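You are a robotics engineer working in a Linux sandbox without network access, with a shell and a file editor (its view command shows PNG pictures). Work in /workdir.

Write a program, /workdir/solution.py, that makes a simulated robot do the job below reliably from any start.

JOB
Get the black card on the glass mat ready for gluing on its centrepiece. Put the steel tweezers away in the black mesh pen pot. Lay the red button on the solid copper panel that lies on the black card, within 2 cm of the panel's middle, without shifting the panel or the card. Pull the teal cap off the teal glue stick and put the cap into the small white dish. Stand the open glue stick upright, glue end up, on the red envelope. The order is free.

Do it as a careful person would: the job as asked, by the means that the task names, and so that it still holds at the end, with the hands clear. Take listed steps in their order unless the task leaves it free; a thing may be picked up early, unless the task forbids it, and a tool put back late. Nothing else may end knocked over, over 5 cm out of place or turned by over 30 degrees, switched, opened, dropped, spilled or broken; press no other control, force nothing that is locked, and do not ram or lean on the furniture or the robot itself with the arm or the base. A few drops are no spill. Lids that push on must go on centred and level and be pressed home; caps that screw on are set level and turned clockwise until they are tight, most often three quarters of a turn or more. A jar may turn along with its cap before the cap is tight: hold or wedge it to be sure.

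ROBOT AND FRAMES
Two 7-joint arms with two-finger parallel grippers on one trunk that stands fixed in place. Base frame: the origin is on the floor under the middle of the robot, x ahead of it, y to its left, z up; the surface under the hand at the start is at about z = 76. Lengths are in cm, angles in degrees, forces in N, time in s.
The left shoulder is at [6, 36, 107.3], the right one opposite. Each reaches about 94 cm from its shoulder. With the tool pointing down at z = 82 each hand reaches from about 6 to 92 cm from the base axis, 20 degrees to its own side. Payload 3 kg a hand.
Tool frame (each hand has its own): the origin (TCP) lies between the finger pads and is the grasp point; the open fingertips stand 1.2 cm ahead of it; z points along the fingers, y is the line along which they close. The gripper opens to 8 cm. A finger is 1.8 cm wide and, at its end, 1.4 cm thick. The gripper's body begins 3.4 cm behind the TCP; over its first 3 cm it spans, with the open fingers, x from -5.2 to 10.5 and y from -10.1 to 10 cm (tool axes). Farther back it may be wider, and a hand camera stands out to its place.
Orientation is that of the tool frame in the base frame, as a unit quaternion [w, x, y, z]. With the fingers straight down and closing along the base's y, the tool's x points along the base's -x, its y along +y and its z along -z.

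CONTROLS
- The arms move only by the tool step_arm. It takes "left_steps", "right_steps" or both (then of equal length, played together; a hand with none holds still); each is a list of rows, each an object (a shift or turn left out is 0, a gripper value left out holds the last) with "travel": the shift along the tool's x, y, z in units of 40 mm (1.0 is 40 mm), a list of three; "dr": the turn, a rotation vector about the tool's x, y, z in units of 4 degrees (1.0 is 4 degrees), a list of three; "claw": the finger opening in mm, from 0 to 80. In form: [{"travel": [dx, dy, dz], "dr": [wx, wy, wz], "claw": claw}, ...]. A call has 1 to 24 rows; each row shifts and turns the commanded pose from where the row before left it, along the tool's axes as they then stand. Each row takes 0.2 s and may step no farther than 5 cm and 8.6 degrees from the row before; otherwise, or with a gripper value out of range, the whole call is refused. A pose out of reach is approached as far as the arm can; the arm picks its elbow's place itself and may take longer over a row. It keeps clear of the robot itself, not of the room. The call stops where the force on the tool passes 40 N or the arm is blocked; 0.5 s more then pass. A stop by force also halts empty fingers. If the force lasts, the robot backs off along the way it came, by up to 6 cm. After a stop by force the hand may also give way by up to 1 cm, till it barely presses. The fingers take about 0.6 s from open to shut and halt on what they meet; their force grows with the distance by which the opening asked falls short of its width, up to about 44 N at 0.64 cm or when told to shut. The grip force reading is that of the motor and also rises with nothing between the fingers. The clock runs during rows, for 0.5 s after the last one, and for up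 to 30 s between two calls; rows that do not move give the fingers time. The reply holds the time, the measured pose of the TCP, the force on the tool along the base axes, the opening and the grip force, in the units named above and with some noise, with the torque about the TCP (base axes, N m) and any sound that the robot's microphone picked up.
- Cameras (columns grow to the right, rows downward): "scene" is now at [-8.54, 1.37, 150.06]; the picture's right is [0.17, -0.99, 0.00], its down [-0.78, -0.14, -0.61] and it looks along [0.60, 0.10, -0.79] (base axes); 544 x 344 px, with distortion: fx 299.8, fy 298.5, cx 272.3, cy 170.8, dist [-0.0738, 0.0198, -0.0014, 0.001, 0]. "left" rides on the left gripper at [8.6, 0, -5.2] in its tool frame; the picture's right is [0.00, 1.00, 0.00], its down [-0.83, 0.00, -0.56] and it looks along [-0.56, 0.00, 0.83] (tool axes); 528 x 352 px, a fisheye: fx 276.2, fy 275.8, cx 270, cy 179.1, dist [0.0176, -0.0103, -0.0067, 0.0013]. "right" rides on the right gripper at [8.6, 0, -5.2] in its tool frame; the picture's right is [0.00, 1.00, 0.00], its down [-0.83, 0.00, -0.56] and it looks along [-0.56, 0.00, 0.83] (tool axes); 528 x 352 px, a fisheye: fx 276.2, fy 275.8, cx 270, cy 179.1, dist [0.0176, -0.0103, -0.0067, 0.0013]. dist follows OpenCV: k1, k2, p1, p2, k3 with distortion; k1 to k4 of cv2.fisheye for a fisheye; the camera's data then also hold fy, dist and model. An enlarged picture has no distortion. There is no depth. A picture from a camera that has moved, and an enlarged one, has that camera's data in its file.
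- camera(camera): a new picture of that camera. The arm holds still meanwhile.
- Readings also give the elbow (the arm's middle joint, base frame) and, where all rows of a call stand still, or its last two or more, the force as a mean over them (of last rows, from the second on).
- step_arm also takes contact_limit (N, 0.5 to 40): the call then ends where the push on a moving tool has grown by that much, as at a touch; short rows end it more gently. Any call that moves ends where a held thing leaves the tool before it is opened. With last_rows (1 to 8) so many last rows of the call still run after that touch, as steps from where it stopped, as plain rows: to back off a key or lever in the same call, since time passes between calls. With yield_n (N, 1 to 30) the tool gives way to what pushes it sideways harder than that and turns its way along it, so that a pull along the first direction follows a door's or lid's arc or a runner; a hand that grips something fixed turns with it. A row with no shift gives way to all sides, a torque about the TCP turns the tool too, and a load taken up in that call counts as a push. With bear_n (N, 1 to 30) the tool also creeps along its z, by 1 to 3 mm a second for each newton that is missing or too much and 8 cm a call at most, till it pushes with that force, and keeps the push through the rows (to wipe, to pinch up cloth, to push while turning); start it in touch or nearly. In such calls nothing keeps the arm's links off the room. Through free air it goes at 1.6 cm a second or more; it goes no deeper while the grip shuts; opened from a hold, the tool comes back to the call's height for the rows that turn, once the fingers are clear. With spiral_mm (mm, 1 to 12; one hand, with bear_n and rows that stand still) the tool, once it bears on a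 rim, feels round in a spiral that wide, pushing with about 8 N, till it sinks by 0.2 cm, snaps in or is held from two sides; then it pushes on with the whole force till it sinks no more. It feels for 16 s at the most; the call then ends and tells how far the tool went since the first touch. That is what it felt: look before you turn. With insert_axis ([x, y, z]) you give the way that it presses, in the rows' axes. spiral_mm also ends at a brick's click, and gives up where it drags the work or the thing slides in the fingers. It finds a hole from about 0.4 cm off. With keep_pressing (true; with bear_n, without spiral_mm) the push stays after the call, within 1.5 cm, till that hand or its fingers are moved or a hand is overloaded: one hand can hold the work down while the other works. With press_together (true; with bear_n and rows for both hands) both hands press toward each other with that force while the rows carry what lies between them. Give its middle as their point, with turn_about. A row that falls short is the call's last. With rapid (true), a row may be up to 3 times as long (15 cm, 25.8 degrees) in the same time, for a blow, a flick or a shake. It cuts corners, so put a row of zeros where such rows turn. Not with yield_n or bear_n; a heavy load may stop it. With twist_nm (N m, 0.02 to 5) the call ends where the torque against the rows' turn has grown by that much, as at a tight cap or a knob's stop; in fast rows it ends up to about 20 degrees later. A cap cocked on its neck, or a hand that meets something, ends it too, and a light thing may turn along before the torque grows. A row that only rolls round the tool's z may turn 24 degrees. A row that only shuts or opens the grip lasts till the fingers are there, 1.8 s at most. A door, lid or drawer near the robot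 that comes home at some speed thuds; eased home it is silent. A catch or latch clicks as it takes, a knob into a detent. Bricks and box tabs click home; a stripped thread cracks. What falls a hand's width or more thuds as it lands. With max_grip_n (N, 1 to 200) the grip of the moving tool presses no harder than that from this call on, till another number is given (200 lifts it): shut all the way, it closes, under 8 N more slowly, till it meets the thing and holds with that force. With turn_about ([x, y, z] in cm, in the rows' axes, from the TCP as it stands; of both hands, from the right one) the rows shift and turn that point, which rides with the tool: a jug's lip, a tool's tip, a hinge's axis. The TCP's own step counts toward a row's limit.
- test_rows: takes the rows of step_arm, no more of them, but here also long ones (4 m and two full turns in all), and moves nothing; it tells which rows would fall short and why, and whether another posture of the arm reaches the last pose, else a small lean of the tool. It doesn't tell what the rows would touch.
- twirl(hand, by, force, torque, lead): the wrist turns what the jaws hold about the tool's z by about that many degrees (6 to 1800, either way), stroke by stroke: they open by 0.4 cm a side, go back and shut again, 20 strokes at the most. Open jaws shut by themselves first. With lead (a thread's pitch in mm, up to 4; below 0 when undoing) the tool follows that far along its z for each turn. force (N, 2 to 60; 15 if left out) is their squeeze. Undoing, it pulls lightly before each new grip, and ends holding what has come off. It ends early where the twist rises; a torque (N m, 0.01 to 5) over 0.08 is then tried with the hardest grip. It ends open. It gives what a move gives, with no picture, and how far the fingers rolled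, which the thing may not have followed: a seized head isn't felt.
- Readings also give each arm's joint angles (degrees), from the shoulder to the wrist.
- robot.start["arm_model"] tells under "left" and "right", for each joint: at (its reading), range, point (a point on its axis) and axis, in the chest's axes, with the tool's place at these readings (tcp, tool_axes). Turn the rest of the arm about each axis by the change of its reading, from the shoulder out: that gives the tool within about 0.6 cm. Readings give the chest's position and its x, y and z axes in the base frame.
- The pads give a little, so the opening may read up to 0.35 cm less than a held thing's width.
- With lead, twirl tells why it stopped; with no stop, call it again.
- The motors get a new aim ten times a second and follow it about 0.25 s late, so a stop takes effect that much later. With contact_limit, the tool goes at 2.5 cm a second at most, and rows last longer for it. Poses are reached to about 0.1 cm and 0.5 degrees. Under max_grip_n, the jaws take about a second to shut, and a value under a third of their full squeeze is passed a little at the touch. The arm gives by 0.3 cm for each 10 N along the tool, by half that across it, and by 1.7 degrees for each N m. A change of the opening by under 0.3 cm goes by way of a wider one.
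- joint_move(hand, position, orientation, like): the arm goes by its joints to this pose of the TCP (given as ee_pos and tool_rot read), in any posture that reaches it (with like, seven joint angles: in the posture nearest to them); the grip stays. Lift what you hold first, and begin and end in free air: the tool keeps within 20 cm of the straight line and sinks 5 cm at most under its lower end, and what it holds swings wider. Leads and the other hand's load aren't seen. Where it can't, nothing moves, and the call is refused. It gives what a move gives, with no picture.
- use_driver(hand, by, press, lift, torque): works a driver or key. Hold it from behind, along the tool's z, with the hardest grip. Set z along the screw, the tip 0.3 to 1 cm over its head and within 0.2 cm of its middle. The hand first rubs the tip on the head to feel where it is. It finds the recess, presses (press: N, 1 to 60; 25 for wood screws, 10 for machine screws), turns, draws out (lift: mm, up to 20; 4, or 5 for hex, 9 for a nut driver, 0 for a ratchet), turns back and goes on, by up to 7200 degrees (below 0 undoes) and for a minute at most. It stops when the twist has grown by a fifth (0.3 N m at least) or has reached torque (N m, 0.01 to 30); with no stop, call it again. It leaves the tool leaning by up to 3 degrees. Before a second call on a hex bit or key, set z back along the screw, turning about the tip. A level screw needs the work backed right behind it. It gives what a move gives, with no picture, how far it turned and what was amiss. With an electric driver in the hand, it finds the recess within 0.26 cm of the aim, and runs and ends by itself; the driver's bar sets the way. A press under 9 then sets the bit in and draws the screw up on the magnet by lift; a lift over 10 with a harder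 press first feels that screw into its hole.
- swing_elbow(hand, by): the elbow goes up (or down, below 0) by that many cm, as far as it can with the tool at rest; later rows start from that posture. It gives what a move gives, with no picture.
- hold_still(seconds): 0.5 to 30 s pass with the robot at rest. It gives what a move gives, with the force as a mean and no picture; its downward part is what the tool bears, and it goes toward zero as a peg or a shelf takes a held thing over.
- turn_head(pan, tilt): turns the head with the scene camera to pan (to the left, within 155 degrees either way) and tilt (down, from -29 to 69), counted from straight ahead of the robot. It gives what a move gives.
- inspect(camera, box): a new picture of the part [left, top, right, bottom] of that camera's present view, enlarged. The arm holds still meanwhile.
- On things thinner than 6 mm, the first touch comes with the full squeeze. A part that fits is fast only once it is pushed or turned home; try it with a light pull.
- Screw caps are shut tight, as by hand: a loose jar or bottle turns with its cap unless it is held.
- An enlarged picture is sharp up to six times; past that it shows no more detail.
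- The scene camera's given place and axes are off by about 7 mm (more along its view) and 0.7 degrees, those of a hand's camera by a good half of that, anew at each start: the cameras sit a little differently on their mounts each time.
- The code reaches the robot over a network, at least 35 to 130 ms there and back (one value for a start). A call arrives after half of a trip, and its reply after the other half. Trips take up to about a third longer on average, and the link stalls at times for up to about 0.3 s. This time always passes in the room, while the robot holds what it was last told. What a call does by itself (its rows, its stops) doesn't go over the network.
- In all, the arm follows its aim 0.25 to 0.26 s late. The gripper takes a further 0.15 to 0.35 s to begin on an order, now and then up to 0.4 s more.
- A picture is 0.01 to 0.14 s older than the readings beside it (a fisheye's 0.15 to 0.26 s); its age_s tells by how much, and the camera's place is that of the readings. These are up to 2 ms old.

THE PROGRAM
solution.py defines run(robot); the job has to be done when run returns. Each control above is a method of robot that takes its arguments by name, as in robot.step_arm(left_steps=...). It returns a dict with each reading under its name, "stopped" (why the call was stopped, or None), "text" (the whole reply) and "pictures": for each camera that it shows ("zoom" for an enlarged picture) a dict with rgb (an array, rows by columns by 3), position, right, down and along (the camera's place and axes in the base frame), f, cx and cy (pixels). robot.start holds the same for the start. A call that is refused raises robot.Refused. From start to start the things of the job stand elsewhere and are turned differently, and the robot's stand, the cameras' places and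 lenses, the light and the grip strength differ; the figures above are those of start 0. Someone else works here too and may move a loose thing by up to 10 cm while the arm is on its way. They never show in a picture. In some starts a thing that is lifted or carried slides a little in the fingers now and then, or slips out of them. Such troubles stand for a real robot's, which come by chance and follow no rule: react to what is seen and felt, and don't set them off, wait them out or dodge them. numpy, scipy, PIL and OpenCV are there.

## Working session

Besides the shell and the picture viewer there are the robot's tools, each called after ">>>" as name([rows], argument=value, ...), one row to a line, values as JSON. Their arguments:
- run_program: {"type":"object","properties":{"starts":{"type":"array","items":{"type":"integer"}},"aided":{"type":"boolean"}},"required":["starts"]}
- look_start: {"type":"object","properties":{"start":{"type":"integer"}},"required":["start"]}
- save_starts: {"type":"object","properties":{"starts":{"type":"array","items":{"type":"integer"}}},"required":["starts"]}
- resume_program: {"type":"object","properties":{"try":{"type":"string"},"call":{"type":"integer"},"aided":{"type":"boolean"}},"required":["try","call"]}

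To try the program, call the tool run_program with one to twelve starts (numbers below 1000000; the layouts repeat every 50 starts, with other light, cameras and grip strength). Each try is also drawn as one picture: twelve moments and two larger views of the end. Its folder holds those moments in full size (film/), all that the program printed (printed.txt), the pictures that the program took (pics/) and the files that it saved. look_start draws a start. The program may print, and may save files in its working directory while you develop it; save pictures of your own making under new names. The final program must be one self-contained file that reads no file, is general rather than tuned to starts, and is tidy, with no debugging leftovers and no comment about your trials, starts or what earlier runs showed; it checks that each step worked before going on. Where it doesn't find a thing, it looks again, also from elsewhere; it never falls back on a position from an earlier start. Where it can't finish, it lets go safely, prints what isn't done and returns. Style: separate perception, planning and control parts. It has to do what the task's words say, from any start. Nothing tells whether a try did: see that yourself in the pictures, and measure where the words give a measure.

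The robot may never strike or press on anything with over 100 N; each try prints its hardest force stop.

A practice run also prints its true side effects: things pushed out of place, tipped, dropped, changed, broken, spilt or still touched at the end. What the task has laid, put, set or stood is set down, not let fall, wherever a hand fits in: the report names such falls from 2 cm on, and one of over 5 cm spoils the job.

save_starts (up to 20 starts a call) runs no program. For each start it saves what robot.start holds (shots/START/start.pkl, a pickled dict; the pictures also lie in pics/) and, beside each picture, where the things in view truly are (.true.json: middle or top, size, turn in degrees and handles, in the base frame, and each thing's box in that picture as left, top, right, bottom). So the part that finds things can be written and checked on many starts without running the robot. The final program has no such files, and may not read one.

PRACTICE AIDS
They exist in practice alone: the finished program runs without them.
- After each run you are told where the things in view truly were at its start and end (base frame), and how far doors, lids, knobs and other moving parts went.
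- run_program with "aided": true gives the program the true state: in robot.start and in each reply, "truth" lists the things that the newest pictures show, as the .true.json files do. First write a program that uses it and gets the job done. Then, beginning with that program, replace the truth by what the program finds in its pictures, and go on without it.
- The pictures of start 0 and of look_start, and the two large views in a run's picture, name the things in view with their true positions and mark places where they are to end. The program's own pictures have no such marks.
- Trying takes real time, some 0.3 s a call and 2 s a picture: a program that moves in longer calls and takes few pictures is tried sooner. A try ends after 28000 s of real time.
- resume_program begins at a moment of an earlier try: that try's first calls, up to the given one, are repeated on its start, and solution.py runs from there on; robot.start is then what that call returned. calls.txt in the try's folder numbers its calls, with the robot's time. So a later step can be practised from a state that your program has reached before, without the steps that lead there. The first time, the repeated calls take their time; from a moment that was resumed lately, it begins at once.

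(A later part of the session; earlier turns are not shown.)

```bash
cd /workdir && cat src/c_planning.py src/c2_grips.py
```

```text
# ======================================================================================
# Planning
# ======================================================================================

HAND_POINTS = np.vstack([box_points(low, high, 2.0) for low, high in HAND_BOXES])
HAND_BALLS = np.array([[0, y, -7.5, 4.2] for y in (-7.5, -3.7, 0, 3.7, 7.5)]
                      + [[0, 0, -1.5, 3.2], [9, 0, -6.8, 2.0], [-4, 0, -6.5, 2.6]])
HEADROOM, HEADROOM_FROM = 131.0, 45.0  # desk lamps hang over the far part of the desk
TRAVEL_HEIGHT = 99.0
POINTING_DOWN = frame((0, 0, 0), -Z, -X)


class ArmModel:
    """Kinematics and bulk of one arm. Postures come in stacks of shape (n, 7)."""

    EASY = np.array([15.0, 5.0, 10.0, 120.0, 0.0, 65.0, -45.0])
    STIFFNESS = np.array([0.5, 0.6, 1.0, 0.1, 0.25, 0.4, 0.08])
    LIMIT_MARGIN, LEAST_ELBOW_BEND = 5.0, 36.0

    def __init__(self, model, chest):
        self.zero = np.array(model['at'], float)
        limits = np.array(model['range'], float)
        self.low, self.high = limits[:, 0] + self.LIMIT_MARGIN, limits[:, 1] - self.LIMIT_MARGIN
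        self.low[3] = self.LEAST_ELBOW_BEND
        self.points = np.array(model['point'], float) + chest
        self.axes = unit(model['axis'])
        self.cross = np.array([np.cross(np.eye(3), axis) for axis in self.axes])
        tool_axes = np.array(model['tool_axes'], float)
        self.tool = frame(np.array(model['tcp']) + chest, tool_axes[2], tool_axes[0])
        self.shoulder = self.points[0]
        self.sign = np.sign(self.shoulder[1])
        self.ball_links, self.ball_points, self.ball_radii = self._bulk()

    def _bulk(self):
        """Balls that cover the arm from the upper arm to the wrist, and the link of each."""
        shoulder, elbow, wrist = self.points[1], self.points[3], self.points[5]
        forearm = self.axes[4] * np.sign(self.axes[4] @ (wrist - elbow))
        inward = self.axes[5] * -np.sign(self.axes[5][1]) * self.sign
        balls = [(2, shoulder + (elbow - shoulder) * share, 7.0) for share in (0.35, 0.65)]
        balls += [(3, elbow + self.axes[3] * offset, 7.0) for offset in (-5, 5)]
        balls += [(4, wrist - forearm * back, 6.3) for back in (34, 28, 22)]
        balls += [(4, wrist - forearm * back + inward * offset, 5.2)
                  for back, offset in ((18, 4.5), (12, 7), (6, 8), (0, 8), (0, 4))]
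        balls += [(5, wrist, 5.6)]
        balls += [(6, carry(self.tool, np.array([[0, 0, z]]))[0], 4.7) for z in (-14, -17.5, -21, -24.5)]
        return tuple(np.array(column) for column in zip(*balls))

    def links(self, postures):
        angles = np.radians(postures - self.zero)[..., None, None]
        rotations = np.eye(3) + np.sin(angles) * self.cross + (1 - np.cos(angles)) * (self.cross @ self.cross)
        links = np.zeros(postures.shape + (4, 4))
        links[..., :3, :3] = rotations
        links[..., :3, 3] = self.points - (rotations @ self.points[..., None])[..., 0]
        links[..., 3, 3] = 1
        for joint in range(1, 7):
            links[:, joint] = links[:, joint - 1] @ links[:, joint]
        return links

    def poses(self, postures):
        return self.links(postures)[:, 6] @ self.tool

    def balls(self, postures):
        links = self.links(postures)[:, self.ball_links]
        return (links[..., :3, :3] @ self.ball_points[..., None])[..., 0] + links[..., :3, 3]

    def all_balls(self, posture):
        """Arm and hand in one posture, as rows of x, y, z, radius."""
        hand = carry(self.poses(posture[None])[0], HAND_BALLS[:, :3])
        return np.c_[np.vstack([self.balls(posture[None])[0], hand]), np.r_[self.ball_radii, HAND_BALLS[:, 3]]]

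    def strain(self, postures):
        """How awkward postures are: far from the easy one, or near a joint's limit."""
        room = np.minimum(postures - self.low, self.high - postures)
        return (self.STIFFNESS * ((postures - self.EASY) / 90) ** 2 + np.maximum(0, 1 - room / 15) ** 2).sum(-1)

    def converge(self, postures, goals, rounds, relax=0.0):
        """Least joint motion toward the goal poses, as the arm's own control does it.

        With relax, the spare freedom is used to ease the posture. Returns the postures and
        which of them reach their goal.
        """
        for step in range(rounds + 1):
            links = self.links(postures)
            tools = links[:, 6] @ self.tool
            swing = Rotation.from_matrix(goals[:, :3, :3] @ np.swapaxes(tools[:, :3, :3], 1, 2)).as_rotvec()
            error = np.c_[(goals[:, :3, 3] - tools[:, :3, 3]) / 100, swing]
            if step == rounds:
                return postures, np.abs(error * [4, 4, 4, 1, 1, 1]).max(1) < 0.004
            axes = (links[..., :3, :3] @ self.axes[..., None])[..., 0]
            points = (links[..., :3, :3] @ self.points[..., None])[..., 0] + links[..., :3, 3]
            jacobian_t = np.concatenate([np.cross(axes, tools[:, None, :3, 3] - points) / 100, axes], 2)
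            jacobian = np.swapaxes(jacobian_t, 1, 2)
            ease = np.zeros_like(postures)
            if relax and step < rounds - 4:
                pushed = np.maximum(0, self.low + 15 - postures) - np.maximum(0, postures - self.high + 15)
                ease = np.radians(relax * (self.STIFFNESS * (self.EASY - postures) + 3 * pushed))
            wanted = error[..., None] - jacobian @ ease[..., None]
            change = np.degrees(ease + (jacobian_t @ np.linalg.solve(jacobian @ jacobian_t + 1e-4 * np.eye(6), wanted))[..., 0])
            change *= np.minimum(1, 25 / np.maximum(np.abs(change).max(1, keepdims=True), 1e-9))
            postures = np.clip(postures + change, self.low, self.high)

    def solve(self, goals):
        """The easiest posture for each goal pose, and its strain (infinite if out of reach)."""
        seeds = np.array([[20, 15, 10, 115, roll, 60, twist] for roll in (-90, 0, 90) for twist in (-150, -45, 60)], float)
        postures, reached = self.converge(np.tile(seeds, (len(goals), 1)), np.repeat(goals, len(seeds), 0), 32, relax=0.3)
        strain = np.where(reached, self.strain(postures), np.inf).reshape(len(goals), -1)
        best = strain.argmin(1)
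        rows = np.arange(len(goals))
        return postures.reshape(len(goals), -1, 7)[rows, best], strain[rows, best]

    def follow(self, postures, paths):
        """Postures along paths of poses (n, k, 4, 4), and which paths can be followed."""
        steps, followed = [], np.ones(len(postures), bool)
        for k in range(paths.shape[1]):
            postures, reached = self.converge(postures, paths[:, k], 3)
            followed &= reached
            steps.append(postures)
        return np.stack(steps, 1), followed


def path_through(poses, counts):
    """Straight ways through poses, each cut into so many pieces; the first pose is included."""
    legs = [between(a, b, np.arange(1, n + 1) / n) for a, b, n in zip(poses, poses[1:], counts)]
    return np.concatenate([poses[0][None]] + legs)


def piece_counts(poses, length=2.0, angle=8.0):
    return [int(max(1, *np.ceil(np.divide(apart(a, b), (length, angle))))) for a, b in zip(poses, poses[1:])]


class Room:
    """What one arm has to keep clear of. Slack is the clearance left beyond the needed margin."""

    HAND_MARGIN, FINGER_MARGIN, ARM_MARGIN = 0.7, 0.3, 2.0

    def __init__(self, things, model, gap, load=None, other=None, other_hand=True, into=None):
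        """load: the held thing in the tool frame; other: the other arm's balls; into: a vessel to be entered."""
        self.model, self.things, self.other, self.into = model, things, other, into
        self.other_hand = other_hand
        fingers = np.vstack([box_points(low, high, 1.5) for low, high in finger_boxes(gap)])
        self.tips = np.c_[fingers, np.zeros(len(fingers))]
        if load is not None:
            balls = load.balls()
            self.tips = np.vstack([self.tips, np.c_[carry(load.pose, balls[:, :3]), balls[:, 3]]])

    def distance(self, points, enter=False):
        """Distance from points to the nearest standing thing."""
        nearest = np.full(points.shape[:-1], 50.0)
        for thing in self.things:
            if thing.name in ('pot', 'dish'):
                radius, height = (POT_RADIUS, POT_HEIGHT) if thing.name == 'pot' else (DISH_RADIUS, DISH_HEIGHT)
                out, above = level_distance(points, thing.at) - radius, points[..., 2] - thing.at[2] - height
                if enter and thing.name == self.into:
                    out = np.maximum(out, -out - (0.5 if thing.name == 'pot' else 1.5))
                nearest = np.minimum(nearest, np.hypot(np.maximum(out, 0), np.maximum(above, 0)) + np.minimum(np.maximum(out, above), 0))
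                for foot, top in thing.pens:
                    nearest = np.minimum(nearest, distance_to_rod(points, foot, top) - PEN_RADIUS - 0.15)
            elif thing.name in ('stick', 'cap', 'tweezers', 'button'):
                balls = thing.balls()
                ends = carry(thing.pose, balls[[0, len(balls) // 2 if thing.name == 'button' else -1], :3])
                nearest = np.minimum(nearest, distance_to_rod(points, *ends) - balls[:, 3].max() - 0.2)
        return nearest

    def hand_slack(self, poses):
        """Slack of the hand and its load to things, and of the hand's body to the desk."""
        body, tips = carry(poses, HAND_POINTS), carry(poses, self.tips[:, :3])
        to_things = np.minimum(self.distance(body).min(-1) - self.HAND_MARGIN,
                               (self.distance(tips, enter=True) - self.tips[:, 3]).min(-1) - self.FINGER_MARGIN)
        return to_things, body[..., 2].min(-1) - MAT - 0.3

    def lowest(self, poses):
        tips = (carry(poses, self.tips[:, :3])[..., 2] - self.tips[:, 3]).min(-1)
        return np.minimum(tips, carry(poses, HAND_POINTS)[..., 2].min(-1))

    def arm_slack(self, postures):
        """Slack of the arm to things, desk, lamps, the trunk and the other arm."""
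        model = self.model
        arm, radii = model.balls(postures), model.ball_radii
        hand = carry(model.poses(postures), HAND_BALLS[:, :3])
        slack = np.minimum(self.distance(arm), arm[..., 2] - MAT) - radii - self.ARM_MARGIN
        under_lamps = np.maximum(HEADROOM - arm[..., 2], HEADROOM_FROM - arm[..., 0]) - radii
        slack = np.minimum(slack, under_lamps + 2.0).min(1)
        outer = model.ball_links >= 5
        far, far_radii = np.concatenate([arm[:, outer], hand], 1), np.r_[radii[outer], HAND_BALLS[:, 3]]
        for base in (model.shoulder, model.shoulder * [1, -1, 1]):
            slack = np.minimum(slack, (distance_to_rod(far, base - 35 * Z, base + 4 * Z) - far_radii).min(1) - 11.0)
        if self.other is not None:
            mine, mine_radii = np.concatenate([arm, hand], 1), np.r_[radii, HAND_BALLS[:, 3]]
            gaps = np.linalg.norm(mine[:, :, None] - self.other[:, :3], axis=-1) - mine_radii[:, None] - self.other[:, 3]
            if not self.other_hand:
                gaps[:, len(radii):, len(radii):] = 50.0
            slack = np.minimum(slack, gaps.min((1, 2)) - 1.0)
        return slack

    def slack(self, postures):
        return np.minimum(np.minimum(*self.hand_slack(self.model.poses(postures))), self.arm_slack(postures))


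@dataclass
class Reach:
    """Straight ways through tool poses; the last pose is where the work is done."""
    poses: list
    cost: float = 0.0
    tag: object = None
    postures: np.ndarray = None  # along the ways, once rated


def rate(reaches, room):
    """Those reaches that the arm can do clear of everything, cheapest first."""
    if not reaches:
        return []
    model = room.model
    counts = piece_counts(reaches[0].poses, 2.5)
    paths = np.array([path_through(reach.poses, counts) for reach in reaches])
    to_things, to_desk = (np.array(part) for part in zip(*(np.min(room.hand_slack(path), 1) for path in paths)))
    costs = np.array([reach.cost for reach in reaches]) + 0.5 * np.maximum(0, 2.5 - to_things) ** 2
    index = np.flatnonzero((to_things >= 0) & (to_desk >= 0))
    index = index[np.argsort(costs[index], kind='stable')][:240]
    if not len(index):
        return []
    ends, strain = model.solve(paths[index, -1])
    postures, followed = model.follow(ends, paths[index, ::-1])
    postures = postures[:, ::-1]
    slack = room.arm_slack(postures.reshape(-1, 7)).reshape(len(index), -1).min(1)
    costs = costs[index] + np.maximum(strain, model.strain(postures[:, 0])) + 0.1 * np.maximum(0, 3 - slack) ** 2
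    good = np.flatnonzero(followed & (slack >= 0) & np.isfinite(costs))
    return [replace(reaches[index[i]], cost=costs[i], postures=postures[i]) for i in good[np.argsort(costs[good])]]


def way_is_clear(room, postures, spare, floor):
    """Whether a way keeps its distance; near its ends, as much as they have is enough."""
    poses = room.model.poses(postures)
    to_things, to_desk = room.hand_slack(poses)
    travelled = np.r_[0, np.cumsum(np.linalg.norm(np.diff(poses[:, :3, 3], axis=0), axis=1))]
    for slack, wanted in ((to_things, spare), (to_desk, 0.0), (room.arm_slack(postures), 0.0), (room.lowest(poses), floor)):
        near_start = slack[0] - 0.25 + 0.1 * travelled
        near_end = slack[-1] - 0.25 + 0.1 * (travelled[-1] - travelled)
        if (slack < np.minimum(wanted, np.minimum(near_start, near_end))).any():
            return False
    return True


def plan_glide(room, posture, goal):
    """Poses to go straight through to a goal, as low as the things on the desk allow, or None."""
    start = room.model.poses(posture[None])[0]
    for rise in (0, 3, 6, 9, 13):
        level = max(start[2, 3], goal[2, 3]) + rise
        vias = [shift(Z * (level - pose[2, 3])) @ pose for pose in (start, goal)]
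        for poses in ([start, goal],) * (rise == 0) + ([start] + vias + [goal],):
            postures, followed = room.model.follow(posture[None], path_through(poses, piece_counts(poses))[None])
            if followed[0] and way_is_clear(room, postures[0], 1.5, MAT + 1.5):
                return poses[1:], postures[0, -1]
    return None


def plan_swing(room, start, goal):
    """Postures to go through by the joints from one posture to another, or None."""
    model = room.model

    def raised(posture, floor):
        pose = model.poses(posture[None])
        rise = np.clip(floor - room.lowest(pose)[0], 0, max(0.0, TRAVEL_HEIGHT + 6 - pose[0, 2, 3]))
        inward = unit((model.shoulder - pose[0, :3, 3]) * [1, 1, 0])
        for pull in (0, 4, 8):
            moved, reached = model.converge(posture[None], (shift(Z * rise + inward * pull) @ pose[0])[None], 8)
            if reached[0]:
                return moved[0]
        return posture

    def routes():
        yield [start, goal]
        for floor in (DESK + 9, DESK + 16, DESK + 21):
            up, over = raised(start, floor), raised(goal, floor)
            yield [start, up, over, goal]
            yield [start, up, raised((up + over) / 2, floor), over, goal]
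        for x, y in ((38, 40), (45, 22), (30, 28)):
            aside = model.solve((shift((x, y * model.sign, TRAVEL_HEIGHT + 3)) @ POINTING_DOWN)[None])[0][0]
            aside[6] = (up[6] + over[6]) / 2
            yield [start, up, aside, over, goal]

    for route in routes():
        legs = [np.linspace(a, b, int(np.abs(b - a).max() / 3) + 2) for a, b in zip(route, route[1:])]
        if way_is_clear(room, np.concatenate(legs), 2.0, DESK + 7):
            return [b for a, b in zip(route, route[1:]) if np.abs(b - a).max() > 0.5]
    return None


# ---- Where to put the hand: candidate reaches for each step of the job ----------------

CAP_GRIP_PITCH, CAP_GRIP_HEIGHT = 45.0, 8.5
BODY_GRIP_PITCH, BODY_GRIP_HEIGHT = 20.0, 4.5
HANDLE_GRIP = 5.0  # from the tweezers' middle
PULL = 3.4
OPENING = {'button': 4.2, 'tweezers': 3.4, 'stick': 5.0, 'cap': 4.6}
WIDTH = {'button': (1.6, 2.4), 'tweezers': (0.45, 1.5), 'stick': (2.0, 2.8), 'cap': (2.0, 3.6)}


def backed(pose, distance):
    return pose @ shift(-distance * Z)


def lifted(pose, height):
    return shift(height * Z) @ pose


def side_grip(pitch, height):
    """A grip on the stick in its own frame, from -x, with the camera toward the glue end."""
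    return frame(height * Z, np.cos(np.radians(pitch)) * X - np.sin(np.radians(pitch)) * Z, Z)


def flat_grip(spot, yaw, lean, roll=0.0):
    """Fingertips on a surface at spot. With lean > 0 the hand leans over toward its camera."""
    pose = turn(Z, yaw) @ POINTING_DOWN @ turn(Y, -lean) @ turn(X, roll)
    toe = np.array([np.clip(lean / 45, -0.55, 0.55), 0, FINGERTIP])
    lowest_corner = np.array([0.9 * np.sign(lean), 0, FINGERTIP])
    pose[:3, 3] = spot - pose[:3, :3] @ toe
    pose[2, 3] = spot[2] - pose[2, :3] @ lowest_corner
    return pose


def from_above(grip, cost, tag=None):
    return Reach([lifted(grip, 11), lifted(grip, 3.5), grip], cost, tag)


def grips_on(thing):
    """Ways to pick a thing up, as reaches through a far look, a near look and the grip."""
    yaws = range(0, 360, 15)
    if thing.name == 'button':
        return [from_above(flat_grip(thing.at, yaw, lean), abs(lean) / 10) for yaw in yaws for lean in (0, 10, 18, 25, -15)]
    if thing.name == 'tweezers':
        along = np.degrees(np.arctan2(thing.pose[1, 0], thing.pose[0, 0]))
        return [from_above(flat_grip(thing.at + thing.pose[:3, 0] * offset - Z * TWEEZERS_HEIGHT / 2, along + about, lean, roll),
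                           abs(lean) / 20 + abs(offset) / 3 + abs(roll) / 3 + about / 90)
                for about in (0, 180) for lean in (0, 8, 14, 20, 26, 31, -10, -20, -30)
                for offset in (0, -1.2) for roll in (0, -5, 5)]
    if thing.name == 'cap' and thing.upright:
        return [from_above(shift(thing.at + 0.7 * Z) @ turn(Z, yaw) @ POINTING_DOWN @ turn(Y, lean), lean / 30)
                for yaw in yaws for lean in (0, 25)]
    if thing.name == 'cap':
        axis = thing.pose[:3, 2]
        return [from_above(frame(thing.at + 0.25 * Z, -Z, axis * way) @ turn(Y, lean), abs(lean) / 30)
                for way in (1, -1) for lean in (0, 25, -15)]
    if not thing.upright:
        over = frame(thing.at + 0.4 * Z, thing.pose[:3, 2], -Z)
        return [from_above(over @ turn(Z, roll) @ side_grip(pitch, BODY_GRIP_HEIGHT), abs(roll) / 10 + abs(pitch - BODY_GRIP_PITCH) / 5)
                for roll in (0, -12, 12) for pitch in (BODY_GRIP_PITCH, BODY_GRIP_PITCH + 4, BODY_GRIP_PITCH - 4)]
    grip = side_grip(CAP_GRIP_PITCH, CAP_GRIP_HEIGHT) if thing.capped else side_grip(BODY_GRIP_PITCH + 4, BODY_GRIP_HEIGHT)
    grips = [shift(thing.at) @ turn(Z, yaw) @ grip for yaw in yaws]
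    return [Reach([lifted(backed(pose, 7), 4), backed(pose, 4.2), pose]) for pose in grips]


def rest_height(load, rest):
    """How far over a surface the thing's origin lies when it rests in that turn."""
    if load.name == 'cap':
        return CAP_LENGTH / 2 if abs(rest[2, 2]) > 0.8 else CAP_RADIUS
    return TWEEZERS_HEIGHT / 2 if load.name == 'tweezers' else 0.0


def resting_turn(load):
    """How a held thing is to rest, up to a turn about the vertical."""
    if load.name != 'cap':
        return np.eye(4)
    approach = inverse(load.pose)[:3, 2]
    if abs(approach[2]) > 0.5:
        return turn(X, 0 if approach[2] < 0 else 180)
    return inverse(frame((0, 0, 0), approach * [-1, -1, 0], Z))


def set_downs(load, spots, hover):
    """Ways to set the held thing on one of the spots, given as (point on the surface, cost)."""
    rest = resting_turn(load)
    reaches = []
    for (spot, cost), yaw in itertools.product(spots, range(0, 360, 15)):
        tool = shift(spot + Z * rest_height(load, rest)) @ turn(Z, yaw) @ rest @ inverse(load.pose)
        look = lifted(tool, hover)
        if load.name == 'stick':
            look = shift(-7 * unit(tool[:3, 2] * [1, 1, 0])) @ look
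        reaches.append(Reach([look, lifted(tool, 2.0), tool], cost))
    return reaches


def ways_into_pot(load, pot):
    """Ways to lower the tweezers point first onto the pot's floor, well clear of pens and wall."""
    spots = np.array([pot.at + radius * heading(angle) for radius in (0.6, 1.3, 1.9, 2.4) for angle in range(0, 360, 15)])
    lines = spots[:, None] + Z * np.arange(0.5, 13.5, 0.5)[:, None]
    free = POT_FOOT_RADIUS - 0.1 - level_distance(spots, pot.at)
    for foot, top in pot.pens:
        free = np.minimum(free, distance_to_rod(lines, foot, top).min(1) - PEN_RADIUS)
    chosen = []
    for i in np.argsort(-free):
        if len(chosen) < 4 and all(level_distance(spots[i], spots[j]) > 1.5 for j in chosen):
            chosen.append(i)
    reaches = []
    for i, yaw in itertools.product(chosen, range(0, 360, 15)):
        hanging = frame(spots[i] + Z * (POT_FLOOR + TWEEZERS_LENGTH / 2), heading(yaw), Z)
        tool = hanging @ inverse(load.pose)
        reaches.append(Reach([lifted(tool, 14.0), lifted(tool, 1.6), tool], 5 * (free.max() - free[i])))
    return reaches


def hands_clearance(a, b):
    """Distance between two hands' bodies at these poses."""
    points = carry(inverse(a) @ b, HAND_POINTS)
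    return min(np.linalg.norm(np.maximum(0, np.maximum(low - points, points - high)), axis=1).min() for low, high in HAND_BOXES)


def second_grips(load):
    """For the other hand: (grip in the held thing's frame, cost), clear of the hand that holds it."""
    holder = inverse(load.pose)
    if load.name == 'stick':
        facing = np.degrees(np.arctan2(holder[1, 2], holder[0, 2])) + 180
        return [(turn(Z, facing) @ side_grip(BODY_GRIP_PITCH, BODY_GRIP_HEIGHT), 0.0)]
    grips = [(frame(HANDLE_GRIP * X, -X, Z * way) @ turn(Y, pitch), abs(pitch) / 10 + (way < 0) * 0.3)
             for way in (1, -1) for pitch in (0, -15, 15)]
    clear = [(grip, cost) for grip, cost in grips if min(hands_clearance(holder, backed(grip, back)) for back in (0, 2, 4, 6)) > 1.0]
    return sorted(clear, key=lambda option: option[1])[:2]


def meetings(load, toward, things):
    """Ways for two hands to meet on a held thing: (holder's reach, other hand's reach).

    toward is the side (+1 left, -1 right) from which the other hand comes. The holder's
    reach is the way by which it will leave, backward.
    """
    holder = inverse(load.pose)
    goal = things['envelope' if load.name == 'stick' else 'pot'].at
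    grips, pairs = second_grips(load), []
    for x, y, rise, yaw in itertools.product((36, 44, 52), (-10, 0, 10, 20), (3, 9, 15), (0, -25, 25, -50, 50)):
        spot = np.array([x, y, MAT + rise])
        if level_distance(spot, things['panel'].at) < 13:
            continue
        cost = rise / 12 + abs(yaw) / 100 + level_distance(spot, goal) / 60
        if load.name == 'stick':
            facing = np.degrees(np.arctan2(holder[1, 2], holder[0, 2]))
            places = [shift(spot) @ turn(Z, 90 * toward + yaw - facing)]
        else:
            places = [shift(spot + 6 * Z) @ turn(Z, 90 * toward + yaw) @ turn(Y, -slope) for slope in (30, 50)]
        for place, (grip, grip_cost) in itertools.product(places, grips):
            first, second = place @ holder, place @ grip
            leave = lifted(first, PULL) if load.name == 'stick' else backed(first, 3.0)
            pairs.append((Reach([backed(leave, 6), leave, first], cost, len(pairs)),
                          Reach([backed(second, 7), backed(second, 3.5), second], cost + grip_cost, len(pairs))))
    return pairs
```

```bash
cd /workdir && cat src/d_control.py src/e_job.py
```

```text
# ======================================================================================
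# Control
# ======================================================================================

def read_pose(readings, side):
    w, x, y, z = readings[side + '_tool_rot']
    pose = shift(readings[side + '_ee_pos'])
    pose[:3, :3] = Rotation.from_quat([x, y, z, w]).as_matrix()
    return pose


class Arm:
    """One arm with its gripper. Both arms share one dict of the latest readings."""

    MAX_ROWS, ROW_LENGTH, ROW_ANGLE = 24, 4.0, 4.0

    def __init__(self, robot, side, readings):
        self.robot, self.side, self.readings = robot, side, readings
        self.model = ArmModel(robot.start['arm_model'][side], np.array(readings['chest position']))
        self.aim = self.pose  # the commanded pose, from which rows count
        self.load = None      # the held thing, with its pose in the tool frame
        self.width = 0.0      # the opening when it was gripped

    @property
    def pose(self):
        return read_pose(self.readings, self.side)

    @property
    def posture(self):
        return np.array(self.readings[self.side + '_joint angles'], float)

    @property
    def gap(self):
        return self.readings[self.side + '_finger_gap']

    def _note(self, reply):
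        self.readings.update(reply)
        if reply['stopped'] or apart(self.pose, self.aim)[0] > 0.8:
            self.aim = self.pose
        self.check_load()
        return reply['stopped']

    def _step(self, rows, **options):
        return self._note(self.robot.step_arm(**{self.side + '_steps': rows}, **options))

    def check_load(self):
        if self.load is not None and self.gap < 0.4 * self.width:
            name, self.load = self.load.name, None
            raise Setback(f'the {name} slipped out of the {self.side} hand')

    def _run(self, goals, step, **options):
        """Goes straight through the goals; returns why it stopped early, or None."""
        poses = [self.aim] + list(goals)
        path = path_through(poses, piece_counts(poses, step, min(7.0, 3.0 * step)))
        for first in range(0, len(path) - 1, self.MAX_ROWS):
            part = path[first:first + self.MAX_ROWS + 1]
            moves = inverse(part[:-1]) @ part[1:]
            turns = Rotation.from_matrix(moves[:, :3, :3]).as_rotvec(degrees=True)
            rows = [{'travel': (move[:3, 3] / self.ROW_LENGTH).tolist(), 'dr': (swing / self.ROW_ANGLE).tolist()}
                    for move, swing in zip(moves, turns)]
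            self.aim = part[-1]
            stopped = self._step(rows, **options)
            if stopped:
                return stopped
        return None

    def move(self, *goals, step=2.5):
        """Through free air."""
        stopped = self._run(goals, step)
        distance, angle = apart(self.pose, goals[-1])
        if stopped or distance > 1.0 or angle > 5.0:
            raise Setback(f'the {self.side} hand did not get there ({stopped})')

    def creep(self, goal, limit=4.0, step=0.5):
        """Slowly; returns whether a touch ended the move."""
        return bool(self._run([goal], step, contact_limit=limit))

    def feel_down(self, depth):
        """Sinks by up to depth; returns whether it met something."""
        return self.creep(shift(-depth * Z) @ self.aim, limit=2.0, step=0.1)

    def swing(self, posture):
        """By the joints, in pieces short enough to keep to the planned way."""
        start = self.posture
        pieces = int(np.ceil((np.abs(posture - start) / [60, 45, 60, 45, 75, 60, 170]).max()))
        for target in np.linspace(start, posture, max(pieces, 1) + 1)[1:]:
            pose = self.model.poses(target[None])[0]
            x, y, z, w = Rotation.from_matrix(pose[:3, :3]).as_quat().tolist()
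            try:
                reply = self.robot.joint_move(hand=self.side, position=pose[:3, 3].tolist(),
                                              orientation=[w, x, y, z], like=target.tolist())
            except self.robot.Refused:
                self.move(*self.model.poses(np.linspace(self.posture, target, 8)[1:]))
                continue
            self.aim = pose
            if self._note(reply):
                raise Setback(f'the {self.side} arm was stopped ({reply["stopped"]})')

    def settle(self):
        self._step([{}])

    def open(self, gap):
        self.load = None
        if abs(self.gap - gap) > 0.25:
            self._step([{'claw': 10.0 * gap}])

    def grip(self, thing, least, most):
        """Shuts on a thing whose width should lie in this range; returns whether it does."""
        self._step([{'claw': 0.0}])
        if not least < self.gap < most:
            return False
        self.width = self.gap
        self.load = replace(thing, pose=inverse(self.pose) @ thing.pose)
        return True

    def held(self):
        """The held thing, in the base frame."""
        return replace(self.load, pose=self.pose @ self.load.pose)


# ======================================================================================
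# The job
# ======================================================================================

def say(text):
    print(text)


def has_moved(before, now):
    turned = 0.0
    if before.name == 'tweezers' or not before.upright or not now.upright:
        turned = apart(before.pose, now.pose)[1]
    pens = max((np.abs(np.subtract(a, b)).max() for a, b in zip(before.pens, now.pens)), default=0.0)
    return level_distance(before.at, now.at) > 1.0 or turned > 8.0 or pens > 1.5 or len(before.pens) != len(now.pens)


class Job:
    def __init__(self, robot):
        self.robot = robot
        readings = dict(robot.start)
        self.left, self.right = self.arms = [Arm(robot, side, readings) for side in ('left', 'right')]
        self.eyes = Eyes(robot, self.arms)
        self.things = {}

    # ---- Getting an arm somewhere ----------------------------------------------------

    def other(self, arm):
        return self.left if arm is self.right else self.right

    def room(self, arm, gap=None, skip=None, into=None, other='now'):
        """other: 'now' for the other arm as it stands, None to leave it out, or a posture of it close by."""
        things = [thing for name, thing in self.things.items() if name != skip]
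        mate = self.other(arm)
        close_by = isinstance(other, np.ndarray)
        balls = None if other is None else mate.model.all_balls(other if close_by else mate.posture)
        return Room(things, arm.model, gap or arm.gap, arm.load, balls, not close_by, into)

    def swing(self, arm, posture):
        route = plan_swing(self.room(arm), arm.posture, posture)
        if route is None:
            raise Setback(f'no clear way for the {arm.side} arm')
        for via in route:
            arm.swing(via)

    def park(self, arm):
        """To its own side, where it is in no way and hides nothing."""
        poses = np.array([shift((38, 44 * arm.model.sign, TRAVEL_HEIGHT + 2)) @ turn(Z, yaw) @ POINTING_DOWN for yaw in (0, -90, 90, 180)])
        if arm.load is None:
            poses = poses[:1]
        postures, strain = arm.model.solve(poses)
        goal = postures[np.argmin(strain + np.abs(postures - arm.posture).max(1) / 100)]
        if np.abs(goal - arm.posture).max() > 8:
            self.swing(arm, goal)

    def can_follow(self, room, posture, poses, tolerance=0.0):
        postures, followed = room.model.follow(posture[None], path_through(poses, piece_counts(poses))[None])
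        return followed[0] and room.slack(postures[0]).min() >= -tolerance

    def go_to(self, arm, poses, posture, room):
        """To the first of the poses, in a posture from which the rest can be followed."""
        mate = self.other(arm)
        if self.room(arm).arm_slack(posture[None])[0] < min(0.0, room.arm_slack(posture[None])[0]) and room.other is None:
            self.park(mate)
        if arm.load is not None or np.abs(posture - arm.posture).max() < 25:
            glide = plan_glide(self.room(arm), arm.posture, poses[0])
            if glide and arm.model.strain(glide[1]) < arm.model.strain(posture) + 1.0 and self.can_follow(room, glide[1], poses):
                arm.move(*glide[0])
                return
        if plan_swing(self.room(arm), arm.posture, posture) is None and room.other is None:
            self.park(mate)
        self.swing(arm, posture)
        if apart(arm.aim, poses[0])[0] > 0.3:
            arm.move(poses[0])

    def choose(self, arms, reaches, **room_options):
        """The best arm and reach, with the room that was assumed."""
        options = []
        for arm in arms:
            room = self.room(arm, other=None, **room_options)
            rated = rate(reaches, room)[:40]
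            if rated:
                in_the_way = self.room(arm).arm_slack(np.array([reach.postures[0] for reach in rated])) < 0
                options += [(reach.cost + np.abs(reach.postures[0] - arm.posture).max() / 300 + crossed, arm, reach, room)
                            for reach, crossed in zip(rated, in_the_way)]
        if not options:
            raise Setback('no way to reach it clear of other things')
        return min(options, key=lambda option: option[0])[1:]

    def home_in(self, name, arms, make_reaches, prepare=None, **room_options):
        """Goes along a reach up to its last but one pose, looking at the named thing on the way.

        The reach follows small corrections; where the thing has been moved, it is planned anew.
        Returns the arm and the last pose.
        """
        for _ in range(5):
            arm, reach, room = self.choose(arms, make_reaches(self.things[name]), **room_options)
            poses, planned = reach.poses, self.things[name]
            for mate in self.arms:
                if mate is not arm and mate.load is None:
                    self.park(mate)
            if prepare:
                prepare(arm)
            self.go_to(arm, poses, reach.postures[0], room)
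            for stage in range(len(poses) - 1):
                self.look_again(arm, name, sure=stage == 0)
                now = self.things[name]
                change = now.pose @ inverse(planned.pose) if name == 'tweezers' or not now.upright else shift(now.at - planned.at)
                ahead = [arm.aim] + [change @ pose for pose in poses[stage + 1:]]
                if has_moved(planned, now) or not self.can_follow(self.room(arm, **room_options), arm.posture, ahead, 0.3):
                    say(f'the {name} is not where it was; planning anew')
                    if stage:
                        arm.move(poses[0])
                    break
                if len(ahead) == 2:
                    return arm, ahead[-1]
                if arm.creep(ahead[1], limit=5.0):
                    if name == 'pot':
                        arm.move(shift(Z * (poses[0][2, 3] - arm.aim[2, 3])) @ arm.aim)
                    raise Setback(f'touched something on the way to the {name}')
        raise Setback(f'could not get lined up with the {name}')

    def look_again(self, arm, name, sure):
        seen = self.eyes.close_look(arm, self.things[name], self.things)
        if seen is not None:
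            self.things[name] = seen
        elif sure:
            raise Setback(f'the {name} is not in sight')

    def back_off(self, arm, opening):
        """Lets go and takes the hand away without touching what it held."""
        arm.open(opening)
        away = backed(arm.aim, 5.5)
        arm.move(away, lifted(away, 5.0), step=1.5)

    # ---- Picking up and setting down -------------------------------------------------

    def pick(self, name):
        arm, grip = self.home_in(name, self.arms, grips_on, lambda arm: arm.open(OPENING[name]), gap=OPENING[name], skip=name)
        if name in ('button', 'tweezers'):
            if arm.creep(lifted(grip, 0.8)) or not arm.feel_down(1.6) or arm.pose[2, 3] > grip[2, 3] + 0.7:
                raise Setback(f'the fingers did not come down beside the {name}')
            thing = replace(self.things[name], pose=shift(Z * (arm.pose[2, 3] - grip[2, 3])) @ self.things[name].pose)
        else:
            if arm.creep(grip):
                raise Setback(f'touched something beside the {name}')
            thing = self.things[name]
        if not arm.grip(thing, *WIDTH[name]):
            self.back_off(arm, OPENING[name])
            raise Setback(f'missed the {name}')
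        arm.load.pose[1, 3] -= carry(arm.load.pose, thing.balls()[:, :3])[:, 1].mean()
        del self.things[name]
        arm.move(lifted(arm.aim, 3.0), step=1.0)
        say(f'holding the {name}')

    def lower_and_release(self, arm, pose, above=1.9, below=1.5):
        """Lowers the load until it rests, near the expected pose, and lets go."""
        name = arm.load.name
        touched = arm.creep(lifted(pose, 0.9), limit=2.5, step=0.25) or arm.feel_down(0.9 + below)
        error = arm.pose[2, 3] - pose[2, 3]
        if not touched or error > above:
            arm.move(lifted(arm.aim, 14.0 if name == 'tweezers' else 3.0), step=1.5)
            raise Setback(f'the {name} did not come to rest at the right height')
        rested = arm.held()
        self.back_off(arm, arm.width + (1.0 if name == 'tweezers' else 1.8))
        return rested

    def lay_button(self, arm):
        def reaches(panel):
            return set_downs(arm.load, [(panel.at, 0.0)], 11.0)
        _, pose = self.home_in('panel', [arm], reaches)
        self.things['button'] = self.lower_and_release(arm, pose)

    def put_cap_away(self, arm):
        def reaches(dish):
            return set_downs(arm.load, [(dish.at + Z * DISH_FLOOR, 0.0)], 10.0)
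        _, pose = self.home_in('dish', [arm], reaches, into='dish')
        self.things['cap'] = self.lower_and_release(arm, pose)

    def stand_stick(self, arm):
        def reaches(envelope):
            offsets = itertools.product((0, -2.5, 2.5, -4.5, 4.5), (0, -2.2, 2.2))
            return set_downs(arm.load, [(carry(envelope.pose, np.array([[u, v, 0]]))[0], np.hypot(u, v) / 4) for u, v in offsets], 7.0)
        _, pose = self.home_in('envelope', [arm], reaches)
        self.things['stick'] = self.lower_and_release(arm, pose)

    def put_tweezers_away(self, arm):
        _, pose = self.home_in('pot', [arm], lambda pot: ways_into_pot(arm.load, pot), into='pot')
        self.lower_and_release(arm, pose)

    # ---- Work for two hands ----------------------------------------------------------

    def meet(self, holder):
        """Brings the other hand to grip what the holder has. Returns that hand."""
        taker, name = self.other(holder), holder.load.name
        pairs = meetings(holder.load, taker.model.sign, self.things)
        holder_room = self.room(holder, other=None)
        firsts = {reach.tag: reach for reach in rate([pair[0] for pair in pairs], holder_room)}
        seconds = rate([pair[1] for pair in pairs if pair[1].tag in firsts], self.room(taker, gap=OPENING[name], other=None))
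        for second in sorted(seconds, key=lambda reach: reach.cost + firsts[reach.tag].cost):
            first = firsts[second.tag]
            if self.room(taker, other=first.postures[-1]).arm_slack(second.postures).min() >= 0:
                break
        else:
            raise Setback('no room for the hands to meet')
        self.go_to(holder, first.poses[::-1], first.postures[-1], holder_room)
        taker.open(OPENING[name])
        far = backed(second.poses[0], 6)
        far_posture = taker.model.converge(second.postures[:1], far[None], 6)[0][0]
        self.swing(taker, far_posture)
        in_thing = inverse(first.poses[-1] @ holder.load.pose) @ second.poses[-1]
        taker.move(second.poses[0])
        holder.load = self.eyes.look_at_load(holder, taker)
        grip = holder.pose @ holder.load.pose @ in_thing
        if taker.creep(backed(grip, 4.0)) or taker.creep(grip) or not taker.grip(holder.held(), *WIDTH[name]):
            self.back_off(taker, OPENING[name])
            raise Setback(f'the {taker.side} hand did not get hold of the {name}')
        return taker

    def hand_over_tweezers(self, holder):
        self.meet(holder)
        holder.open(3.0)
        holder.move(backed(holder.aim, 9.0), step=1.5)

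    def pull_cap(self, holder):
        taker = self.meet(holder)
        stick = taker.held()
        axis = stick.pose[:3, 2]
        holder.load = Thing('cap', inverse(holder.pose) @ stick.pose @ shift((STICK_SHOULDER + CAP_LENGTH / 2) * Z))
        taker.load.capped = False
        holder.move(shift(1.0 * axis) @ holder.aim, step=0.2)
        holder.move(shift((PULL - 1.0) * axis) @ holder.aim, step=0.6)
        holder.move(backed(holder.aim, 6.0), step=1.5)

    # ---- The whole -------------------------------------------------------------------

    def carry_on(self, arm):
        """The next step for what this hand holds."""
        load = arm.load
        if load.name == 'button':
            self.lay_button(arm)
        elif load.name == 'cap':
            self.put_cap_away(arm)
        elif load.name == 'tweezers':
            (self.put_tweezers_away if load.pose[2, 0] < -0.8 else self.hand_over_tweezers)(arm)
        elif load.capped and inverse(load.pose)[2, 3] > STICK_SHOULDER:
            self.pull_cap(arm)
        else:
            self.stand_stick(arm)

    def run(self):
        for arm in self.arms:
            arm.move(shift(Z * min(0.0, TRAVEL_HEIGHT + 1 - arm.aim[2, 3])) @ arm.aim)
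        for arm in self.arms:
            self.park(arm)
        for name in ('button', 'tweezers', 'stick'):
            self.things = self.eyes.survey(self.things)
            try:
                self.pick(name)
                while any(arm.load for arm in self.arms):
                    holding = [arm for arm in self.arms if arm.load]
                    self.carry_on(max(holding, key=lambda arm: arm.load.name == 'stick'))
            except Setback as setback:
                say(f'setback: {setback}')
                if any(arm.load for arm in self.arms):
                    return
            for arm in self.arms:
                self.park(arm)
        self.things = self.eyes.survey(self.things)


def run(robot):
    Job(robot).run()
```

```bash
cd /workdir && cat dev/truth_eyes.py dev/spy.py dev/montage.py dev/t_plan.py; ls runs/008_start0; cat runs/008_start0/calls.log | tail -30; cat runs/008_start0/printed.txt
```

```text
# ---- dev: truth in place of perception
import pickle, time
np.set_printoptions(precision=2,suppress=True,linewidth=200)
TRUE_NAMES={'button':'button','tweezers':'steel craft tweezers','pot':'pen pot','stick':'glue stick','cap':'glue stick cap','dish':'small dish','panel':'copper spacer panel','envelope':'red envelope'}
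def true_thing(name,T):
    t=T.get(TRUE_NAMES[name])
    if t is None: return None
    c=np.array(t['centre'],float); foot=t['foot_top_z'][0]
    if name=='tweezers': return Thing(name,shift(c)@turn(Z,t['yaw']+180))
    if name=='cap': return Thing(name,shift(c))
    if name=='envelope': return Thing(name,shift([c[0],c[1],foot])@turn(Z,t['yaw']))
    th=Thing(name,shift([c[0],c[1],foot]))
    if name=='stick':
        cap=T.get('glue stick cap'); th.capped=cap is None or np.linalg.norm(np.array(cap['centre'])-c)<4.2
    if name=='pot':
        for col in ('red','yellow'):
            a,b=T.get(col+' gel pen'),T.get(col+' gel pen cap')
            if a is None: continue
            a0=np.array(a['centre'])
            d=unit(np.array(b['centre'])-a0) if b else heading(a['yaw'])*np.sin(np.radians(a['tilt']))+Z*np.cos(np.radians(a['tilt']))
            th.pens.append((a0-6.7*d,a0+7.3*d))
    return th
class Eyes:
    def __init__(s,robot,arms): s.robot=robot; s.arms=arms; s.T={}
    def shot(s,cam):
        rep=s.robot.camera(camera=cam); new={t['name']:t for t in rep['truth']}; s.T.update(new); return new
    def survey(s,things):
        s.shot('scene'); out={n:true_thing(n,s.T) for n in TRUE_NAMES}
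        out={n:t for n,t in out.items() if t is not None}
        if out['stick'].capped: out.pop('cap',None)
        return out
    def close_look(s,arm,thing,things):
        s.shot(arm.side); return true_thing(thing.name,s.T)
    def look_at_load(s,holder,taker):
        s.shot(holder.side); s.shot(taker.side); return holder.load
# ---- dev: log every call
import pickle, time, traceback
np.set_printoptions(precision=2,suppress=True,linewidth=200)
_NAMES={'button':'button','tweezers':'steel craft tweezers','pot':'pen pot','stick':'glue stick','cap':'glue stick cap','dish':'small dish','panel':'copper spacer panel','envelope':'red envelope'}
class Spy:
    def __init__(s,robot):
        s.r=robot; s.start=robot.start; s.Refused=robot.Refused; s.n=0; s.log=open('calls.log','w'); s.shots=[]; s.job=None; s.state=dict(robot.start); s.seen={}; s.t0=time.process_time()
    def __getattr__(s,name):
        f=getattr(s.r,name)
        def g(**kw):
            s.n+=1
            try: rep=f(**kw)
            except s.Refused as e:
                s.log.write(f'{s.n} {name} REFUSED {e}\n'); print(f'[{s.n}] REFUSED {name} {e}'); raise
            s.state.update(rep)
            who=kw.get('hand') or ('left' if 'left_steps' in kw else 'right' if 'right_steps' in kw else None)
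            stack=[fr.name for fr in traceback.extract_stack()[:-1] if fr.name not in ('<module>','run','_step','_run','<lambda>')][-4:]
            line=f'{s.n} t={s.state["time_s"]} {name} {">".join(stack)}'
            if who: line+=f' {who} {rep[who+"_ee_pos"]} gap {rep[who+"_finger_gap"]} F {rep[who+"_contact_force"]} J {[round(j) for j in rep[who+"_joint angles"]]} {rep["stopped"] or ""} {rep.get("heard","")}'
            T={t['name']:t for t in rep.get('truth',[])} if rep.get('pictures') else {}
            if rep.get('heard') and rep['heard']!='pop': print(f'[{s.n}] heard {rep["heard"]}')
            if rep.get('pictures'):
                loads={a.side:(a.load.name,a.load.pose.copy(),a.load.capped) for a in s.job.arms if a.load} if s.job else {}
                s.shots.append(dict(n=s.n,kw=kw,stack=stack,pictures=rep['pictures'],truth=T,loads=loads,state={k:v for k,v in s.state.items() if k not in('pictures','truth','text','arm_model')}))
                for side,(nm,pose,_) in loads.items():
                    t=T.get(_NAMES[nm])
                    if t:
                        tool=read_pose(s.state,side); mid=pose[:3,3]+pose[:3,2]*{'stick':4.35,'button':0.2}.get(nm,0)
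                        err=(inverse(tool)@np.r_[t['centre'],1])[:3]-mid
                        line+=f' | {nm} in {side}: off {err} tilt {t["tilt"]}'
                        if np.abs(err).max()>0.4: print(f'[{s.n}] ~~ {nm} in {side} off {err} tilt {t["tilt"]}')
                for nm,t in T.items():
                    if nm in s.seen and np.linalg.norm(np.array(t['centre'])-s.seen[nm])>0.25 and nm not in [_NAMES[k] for k in ('button','tweezers','stick','cap')]+['tweezer leg'] and 'gel pen' not in nm: print(f'[{s.n}] ~~ {nm} moved {s.seen[nm]} -> {t["centre"]}')
                    s.seen[nm]=np.array(t['centre'])
            s.log.write(line+'\n'); s.log.flush()
            return rep
        return g
def run(robot):
    global say
    spy=Spy(robot)
    say=lambda text: print(f'[{spy.n}] {text}')
    try:
        spy.job=job=Job(spy); job.run()
    finally:
        for sh in spy.shots:
            for p in sh['pictures'].values(): p['rgb']=cv2.imencode('.png',p['rgb'])[1]
        pickle.dump(dict(shots=spy.shots,arm_model=robot.start.get('arm_model')),open('shots.pkl','wb'))
        print('cpu',round(time.process_time()-spy.t0,1))
import sys, cv2, numpy as np
def montage(ims, cols, path, scale=1.0):
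    h=max(i.shape[0] for i in ims); w=max(i.shape[1] for i in ims)
    rows=(len(ims)+cols-1)//cols
    M=np.zeros((rows*h,cols*w,3),np.uint8)
    for k,i in enumerate(ims):
        M[(k//cols)*h:(k//cols)*h+i.shape[0],(k%cols)*w:(k%cols)*w+i.shape[1]]=i
    if scale!=1: M=cv2.resize(M,None,fx=scale,fy=scale,interpolation=cv2.INTER_AREA if scale<1 else cv2.INTER_CUBIC)
    cv2.imwrite(path,M)
if __name__=='__main__':
    out=sys.argv[1]; cols=int(sys.argv[2]); sc=float(sys.argv[3])
    montage([cv2.imread(p) for p in sys.argv[4:]],cols,out,sc)
import pickle,time,sys
exec(open('/workdir/src/a_common.py').read()); exec(open('/workdir/src/c_planning.py').read())
np.set_printoptions(precision=1,suppress=True,linewidth=200)
d=pickle.load(open('/workdir/shots/0/start.pkl','rb'))
M={h:ArmModel(d['arm_model'][h],np.array(d['chest position'])) for h in ('left','right')}
m=M['right']; print(len(HAND_POINTS))
print(m.poses(np.array([[21.6,44.3,7.6,67.5,-5.7,68.6,29.2]])))
for xy in [(76.6,-2.2),(81.6,-17.2),(86.6,-12.2),(86.6,-2.2)]:
    G=[]
    for t in (0,10,15,20,25,30,35):
        G.append(shift((xy[0],xy[1],76.5))@turn(Z,58)@POINTING_DOWN@turn(Y,-t)@shift((0,0,-1.2)))
    t0=time.time(); q,s=m.solve(np.array(G)); print(xy,s,time.time()-t0); print(q[np.argmin(s)], G[-1][:3,2])
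G=np.array([shift((45,0,80))@turn(Z,a)@POINTING_DOWN for a in range(0,360,15)]*10)
t0=time.time(); q,s=m.solve(G); print(time.time()-t0); print(np.c_[q,s][:24:3])
calls.log
calls.txt
film
film.png
pics
printed.txt
shots.pkl
solution.py
42 t=79.1 step_arm carry_on>pull_cap>meet>move left [43.89, 26.59, 86.38] gap 5.04 F [0.8, 0.6, -0.2] J [-9, 16, -2, 147, 73, 75, 18]  
43 t=79.1 camera pull_cap>meet>look_at_load>shot | stick in right: off [-0.03  0.04  0.04] tilt 0
44 t=79.1 camera pull_cap>meet>look_at_load>shot | stick in right: off [ 0.04  0.04 -0.03] tilt 0
45 t=81.4 step_arm carry_on>pull_cap>meet>creep left [43.89, 23.77, 85.43] gap 5.04 F [-0.1, 0.3, 0.2] J [-7, 17, 0, 147, 78, 73, 17]  
46 t=83.7 step_arm carry_on>pull_cap>meet>creep left [43.93, 20.02, 83.98] gap 5.04 F [0.5, 0.0, -0.3] J [-4, 20, 3, 146, 83, 70, 15]  
47 t=85.2 step_arm carry_on>pull_cap>meet>grip left [43.94, 20.04, 83.99] gap 2.37 F [0.9, 0.5, 0.1] J [-4, 20, 3, 146, 83, 70, 15]  
48 t=87.6 step_arm _run_code>carry_on>pull_cap>move right [43.98, 19.99, 88.96] gap 2.35 F [-0.8, -0.5, 1.4] J [38, 31, 20, 112, 84, 16, 64]  pop
49 t=89.3 step_arm _run_code>carry_on>pull_cap>move right [44.06, 19.97, 91.42] gap 2.34 F [-0.3, -0.4, -0.8] J [39, 28, 19, 113, 80, 17, 69]  
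50 t=91.7 step_arm _run_code>carry_on>pull_cap>move right [44.09, 15.72, 95.58] gap 2.34 F [0.4, 0.8, -0.4] J [36, 18, 18, 121, 78, 22, 72]  
51 t=96.7 step_arm stand_stick>home_in>go_to>move left [40.57, 39.36, 87.42] gap 2.37 F [0.3, -0.3, 0.0] J [-19, 16, -12, 144, 56, 84, 16]  
52 t=96.7 camera home_in>look_again>close_look>shot | stick in left: off [ 0.02 -0.01  0.01] tilt 0 | cap in right: off [ 0.05 -0.11  0.01] tilt 0
53 t=101.1 step_arm carry_on>stand_stick>home_in>creep left [40.59, 32.17, 82.44] gap 2.37 F [0.3, -0.1, -0.5] J [-14, 22, -6, 146, 67, 76, 11]  
54 t=101.1 camera home_in>look_again>close_look>shot | stick in left: off [0.01 0.01 0.02] tilt 0 | cap in right: off [ 0.04 -0.   -0.  ] tilt 0
55 t=102.9 step_arm carry_on>stand_stick>lower_and_release>creep left [40.6, 32.17, 81.36] gap 2.37 F [0.4, 0.1, 0.1] J [-15, 24, -6, 146, 67, 76, 9]  
56 t=105.7 step_arm stand_stick>lower_and_release>feel_down>creep left [40.73, 32.26, 80.54] gap 2.37 F [0.5, -0.5, -0.5] J [-15, 26, -6, 145, 68, 76, 9] stopped in row 11 (left hand): the force on the tool changed by as much as was asked; the commanded pose now lies on the row's line, as far along as the tool got 
57 t=107.0 step_arm stand_stick>lower_and_release>back_off>open left [40.73, 32.26, 80.54] gap 4.16 F [0.5, 0.8, 0.1] J [-15, 26, -6, 145, 68, 76, 9]  
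58 t=109.2 step_arm stand_stick>lower_and_release>back_off>move left [40.6, 37.38, 87.36] gap 4.16 F [0.3, -0.5, 1.3] J [-18, 15, -11, 145, 58, 82, 16]  
59 t=111.2 joint_move home_in>park>swing>swing left [37.05, 39.82, 92.98] gap 4.16 F [0.5, -1.3, 0.1] J [-13, -10, -8, 154, 28, 68, 2]  
60 t=112.7 joint_move home_in>park>swing>swing left [37.95, 44.02, 101.01] gap 4.16 F [0.7, 0.0, 0.7] J [-13, -36, -1, 162, -1, 54, -14]  
61 t=115.7 step_arm put_cap_away>home_in>go_to>move right [55.91, -5.77, 89.19] gap 2.31 F [0.2, 0.6, -0.7] J [18, 20, 7, 126, 74, 40, 52]  
62 t=115.7 camera home_in>look_again>close_look>shot | cap in right: off [ 0.02 -0.02 -0.01] tilt 0
63 t=119.7 step_arm carry_on>put_cap_away>home_in>creep right [55.83, -5.65, 81.3] gap 2.31 F [0.1, 0.6, -0.5] J [17, 30, 8, 122, 81, 37, 42]  
64 t=119.7 camera home_in>look_again>close_look>shot | cap in right: off [-0.   -0.04 -0.02] tilt 0
65 t=121.5 step_arm carry_on>put_cap_away>lower_and_release>creep right [55.83, -5.62, 80.25] gap 2.31 F [-0.1, 0.4, -0.1] J [17, 32, 9, 121, 82, 37, 41]  
66 t=124.3 step_arm put_cap_away>lower_and_release>feel_down>creep right [55.85, -5.67, 79.35] gap 2.31 F [0.0, -0.5, 0.6] J [17, 33, 9, 120, 82, 36, 40] stopped in row 11 (right hand): the force on the tool changed by as much as was asked; the commanded pose now lies on the row's line, as far along as the tool got 
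67 t=125.6 step_arm put_cap_away>lower_and_release>back_off>open right [55.85, -5.66, 79.35] gap 4.12 F [0.0, -0.1, -0.4] J [17, 33, 9, 120, 82, 36, 40]  
68 t=127.8 step_arm put_cap_away>lower_and_release>back_off>move right [55.94, -9.67, 88.17] gap 4.12 F [0.2, 0.6, 0.2] J [14, 19, 6, 128, 73, 42, 49]  
69 t=129.7 joint_move _run_code>park>swing>swing right [50.13, -28.12, 97.39] gap 4.12 F [0.8, 0.2, 0.3] J [6, -8, -3, 145, 35, 47, 19]  
70 t=131.4 joint_move _run_code>park>swing>swing right [38.01, -43.97, 101.0] gap 4.12 F [0.6, 1.2, 0.1] J [-12, -36, -2, 162, -1, 53, -13]  
71 t=131.4 camera _run_module_as_main>_run_code>survey>shot
[15] holding the button
[27] setback: no clear way for the right arm
[37] holding the stick
cpu 11.7
```

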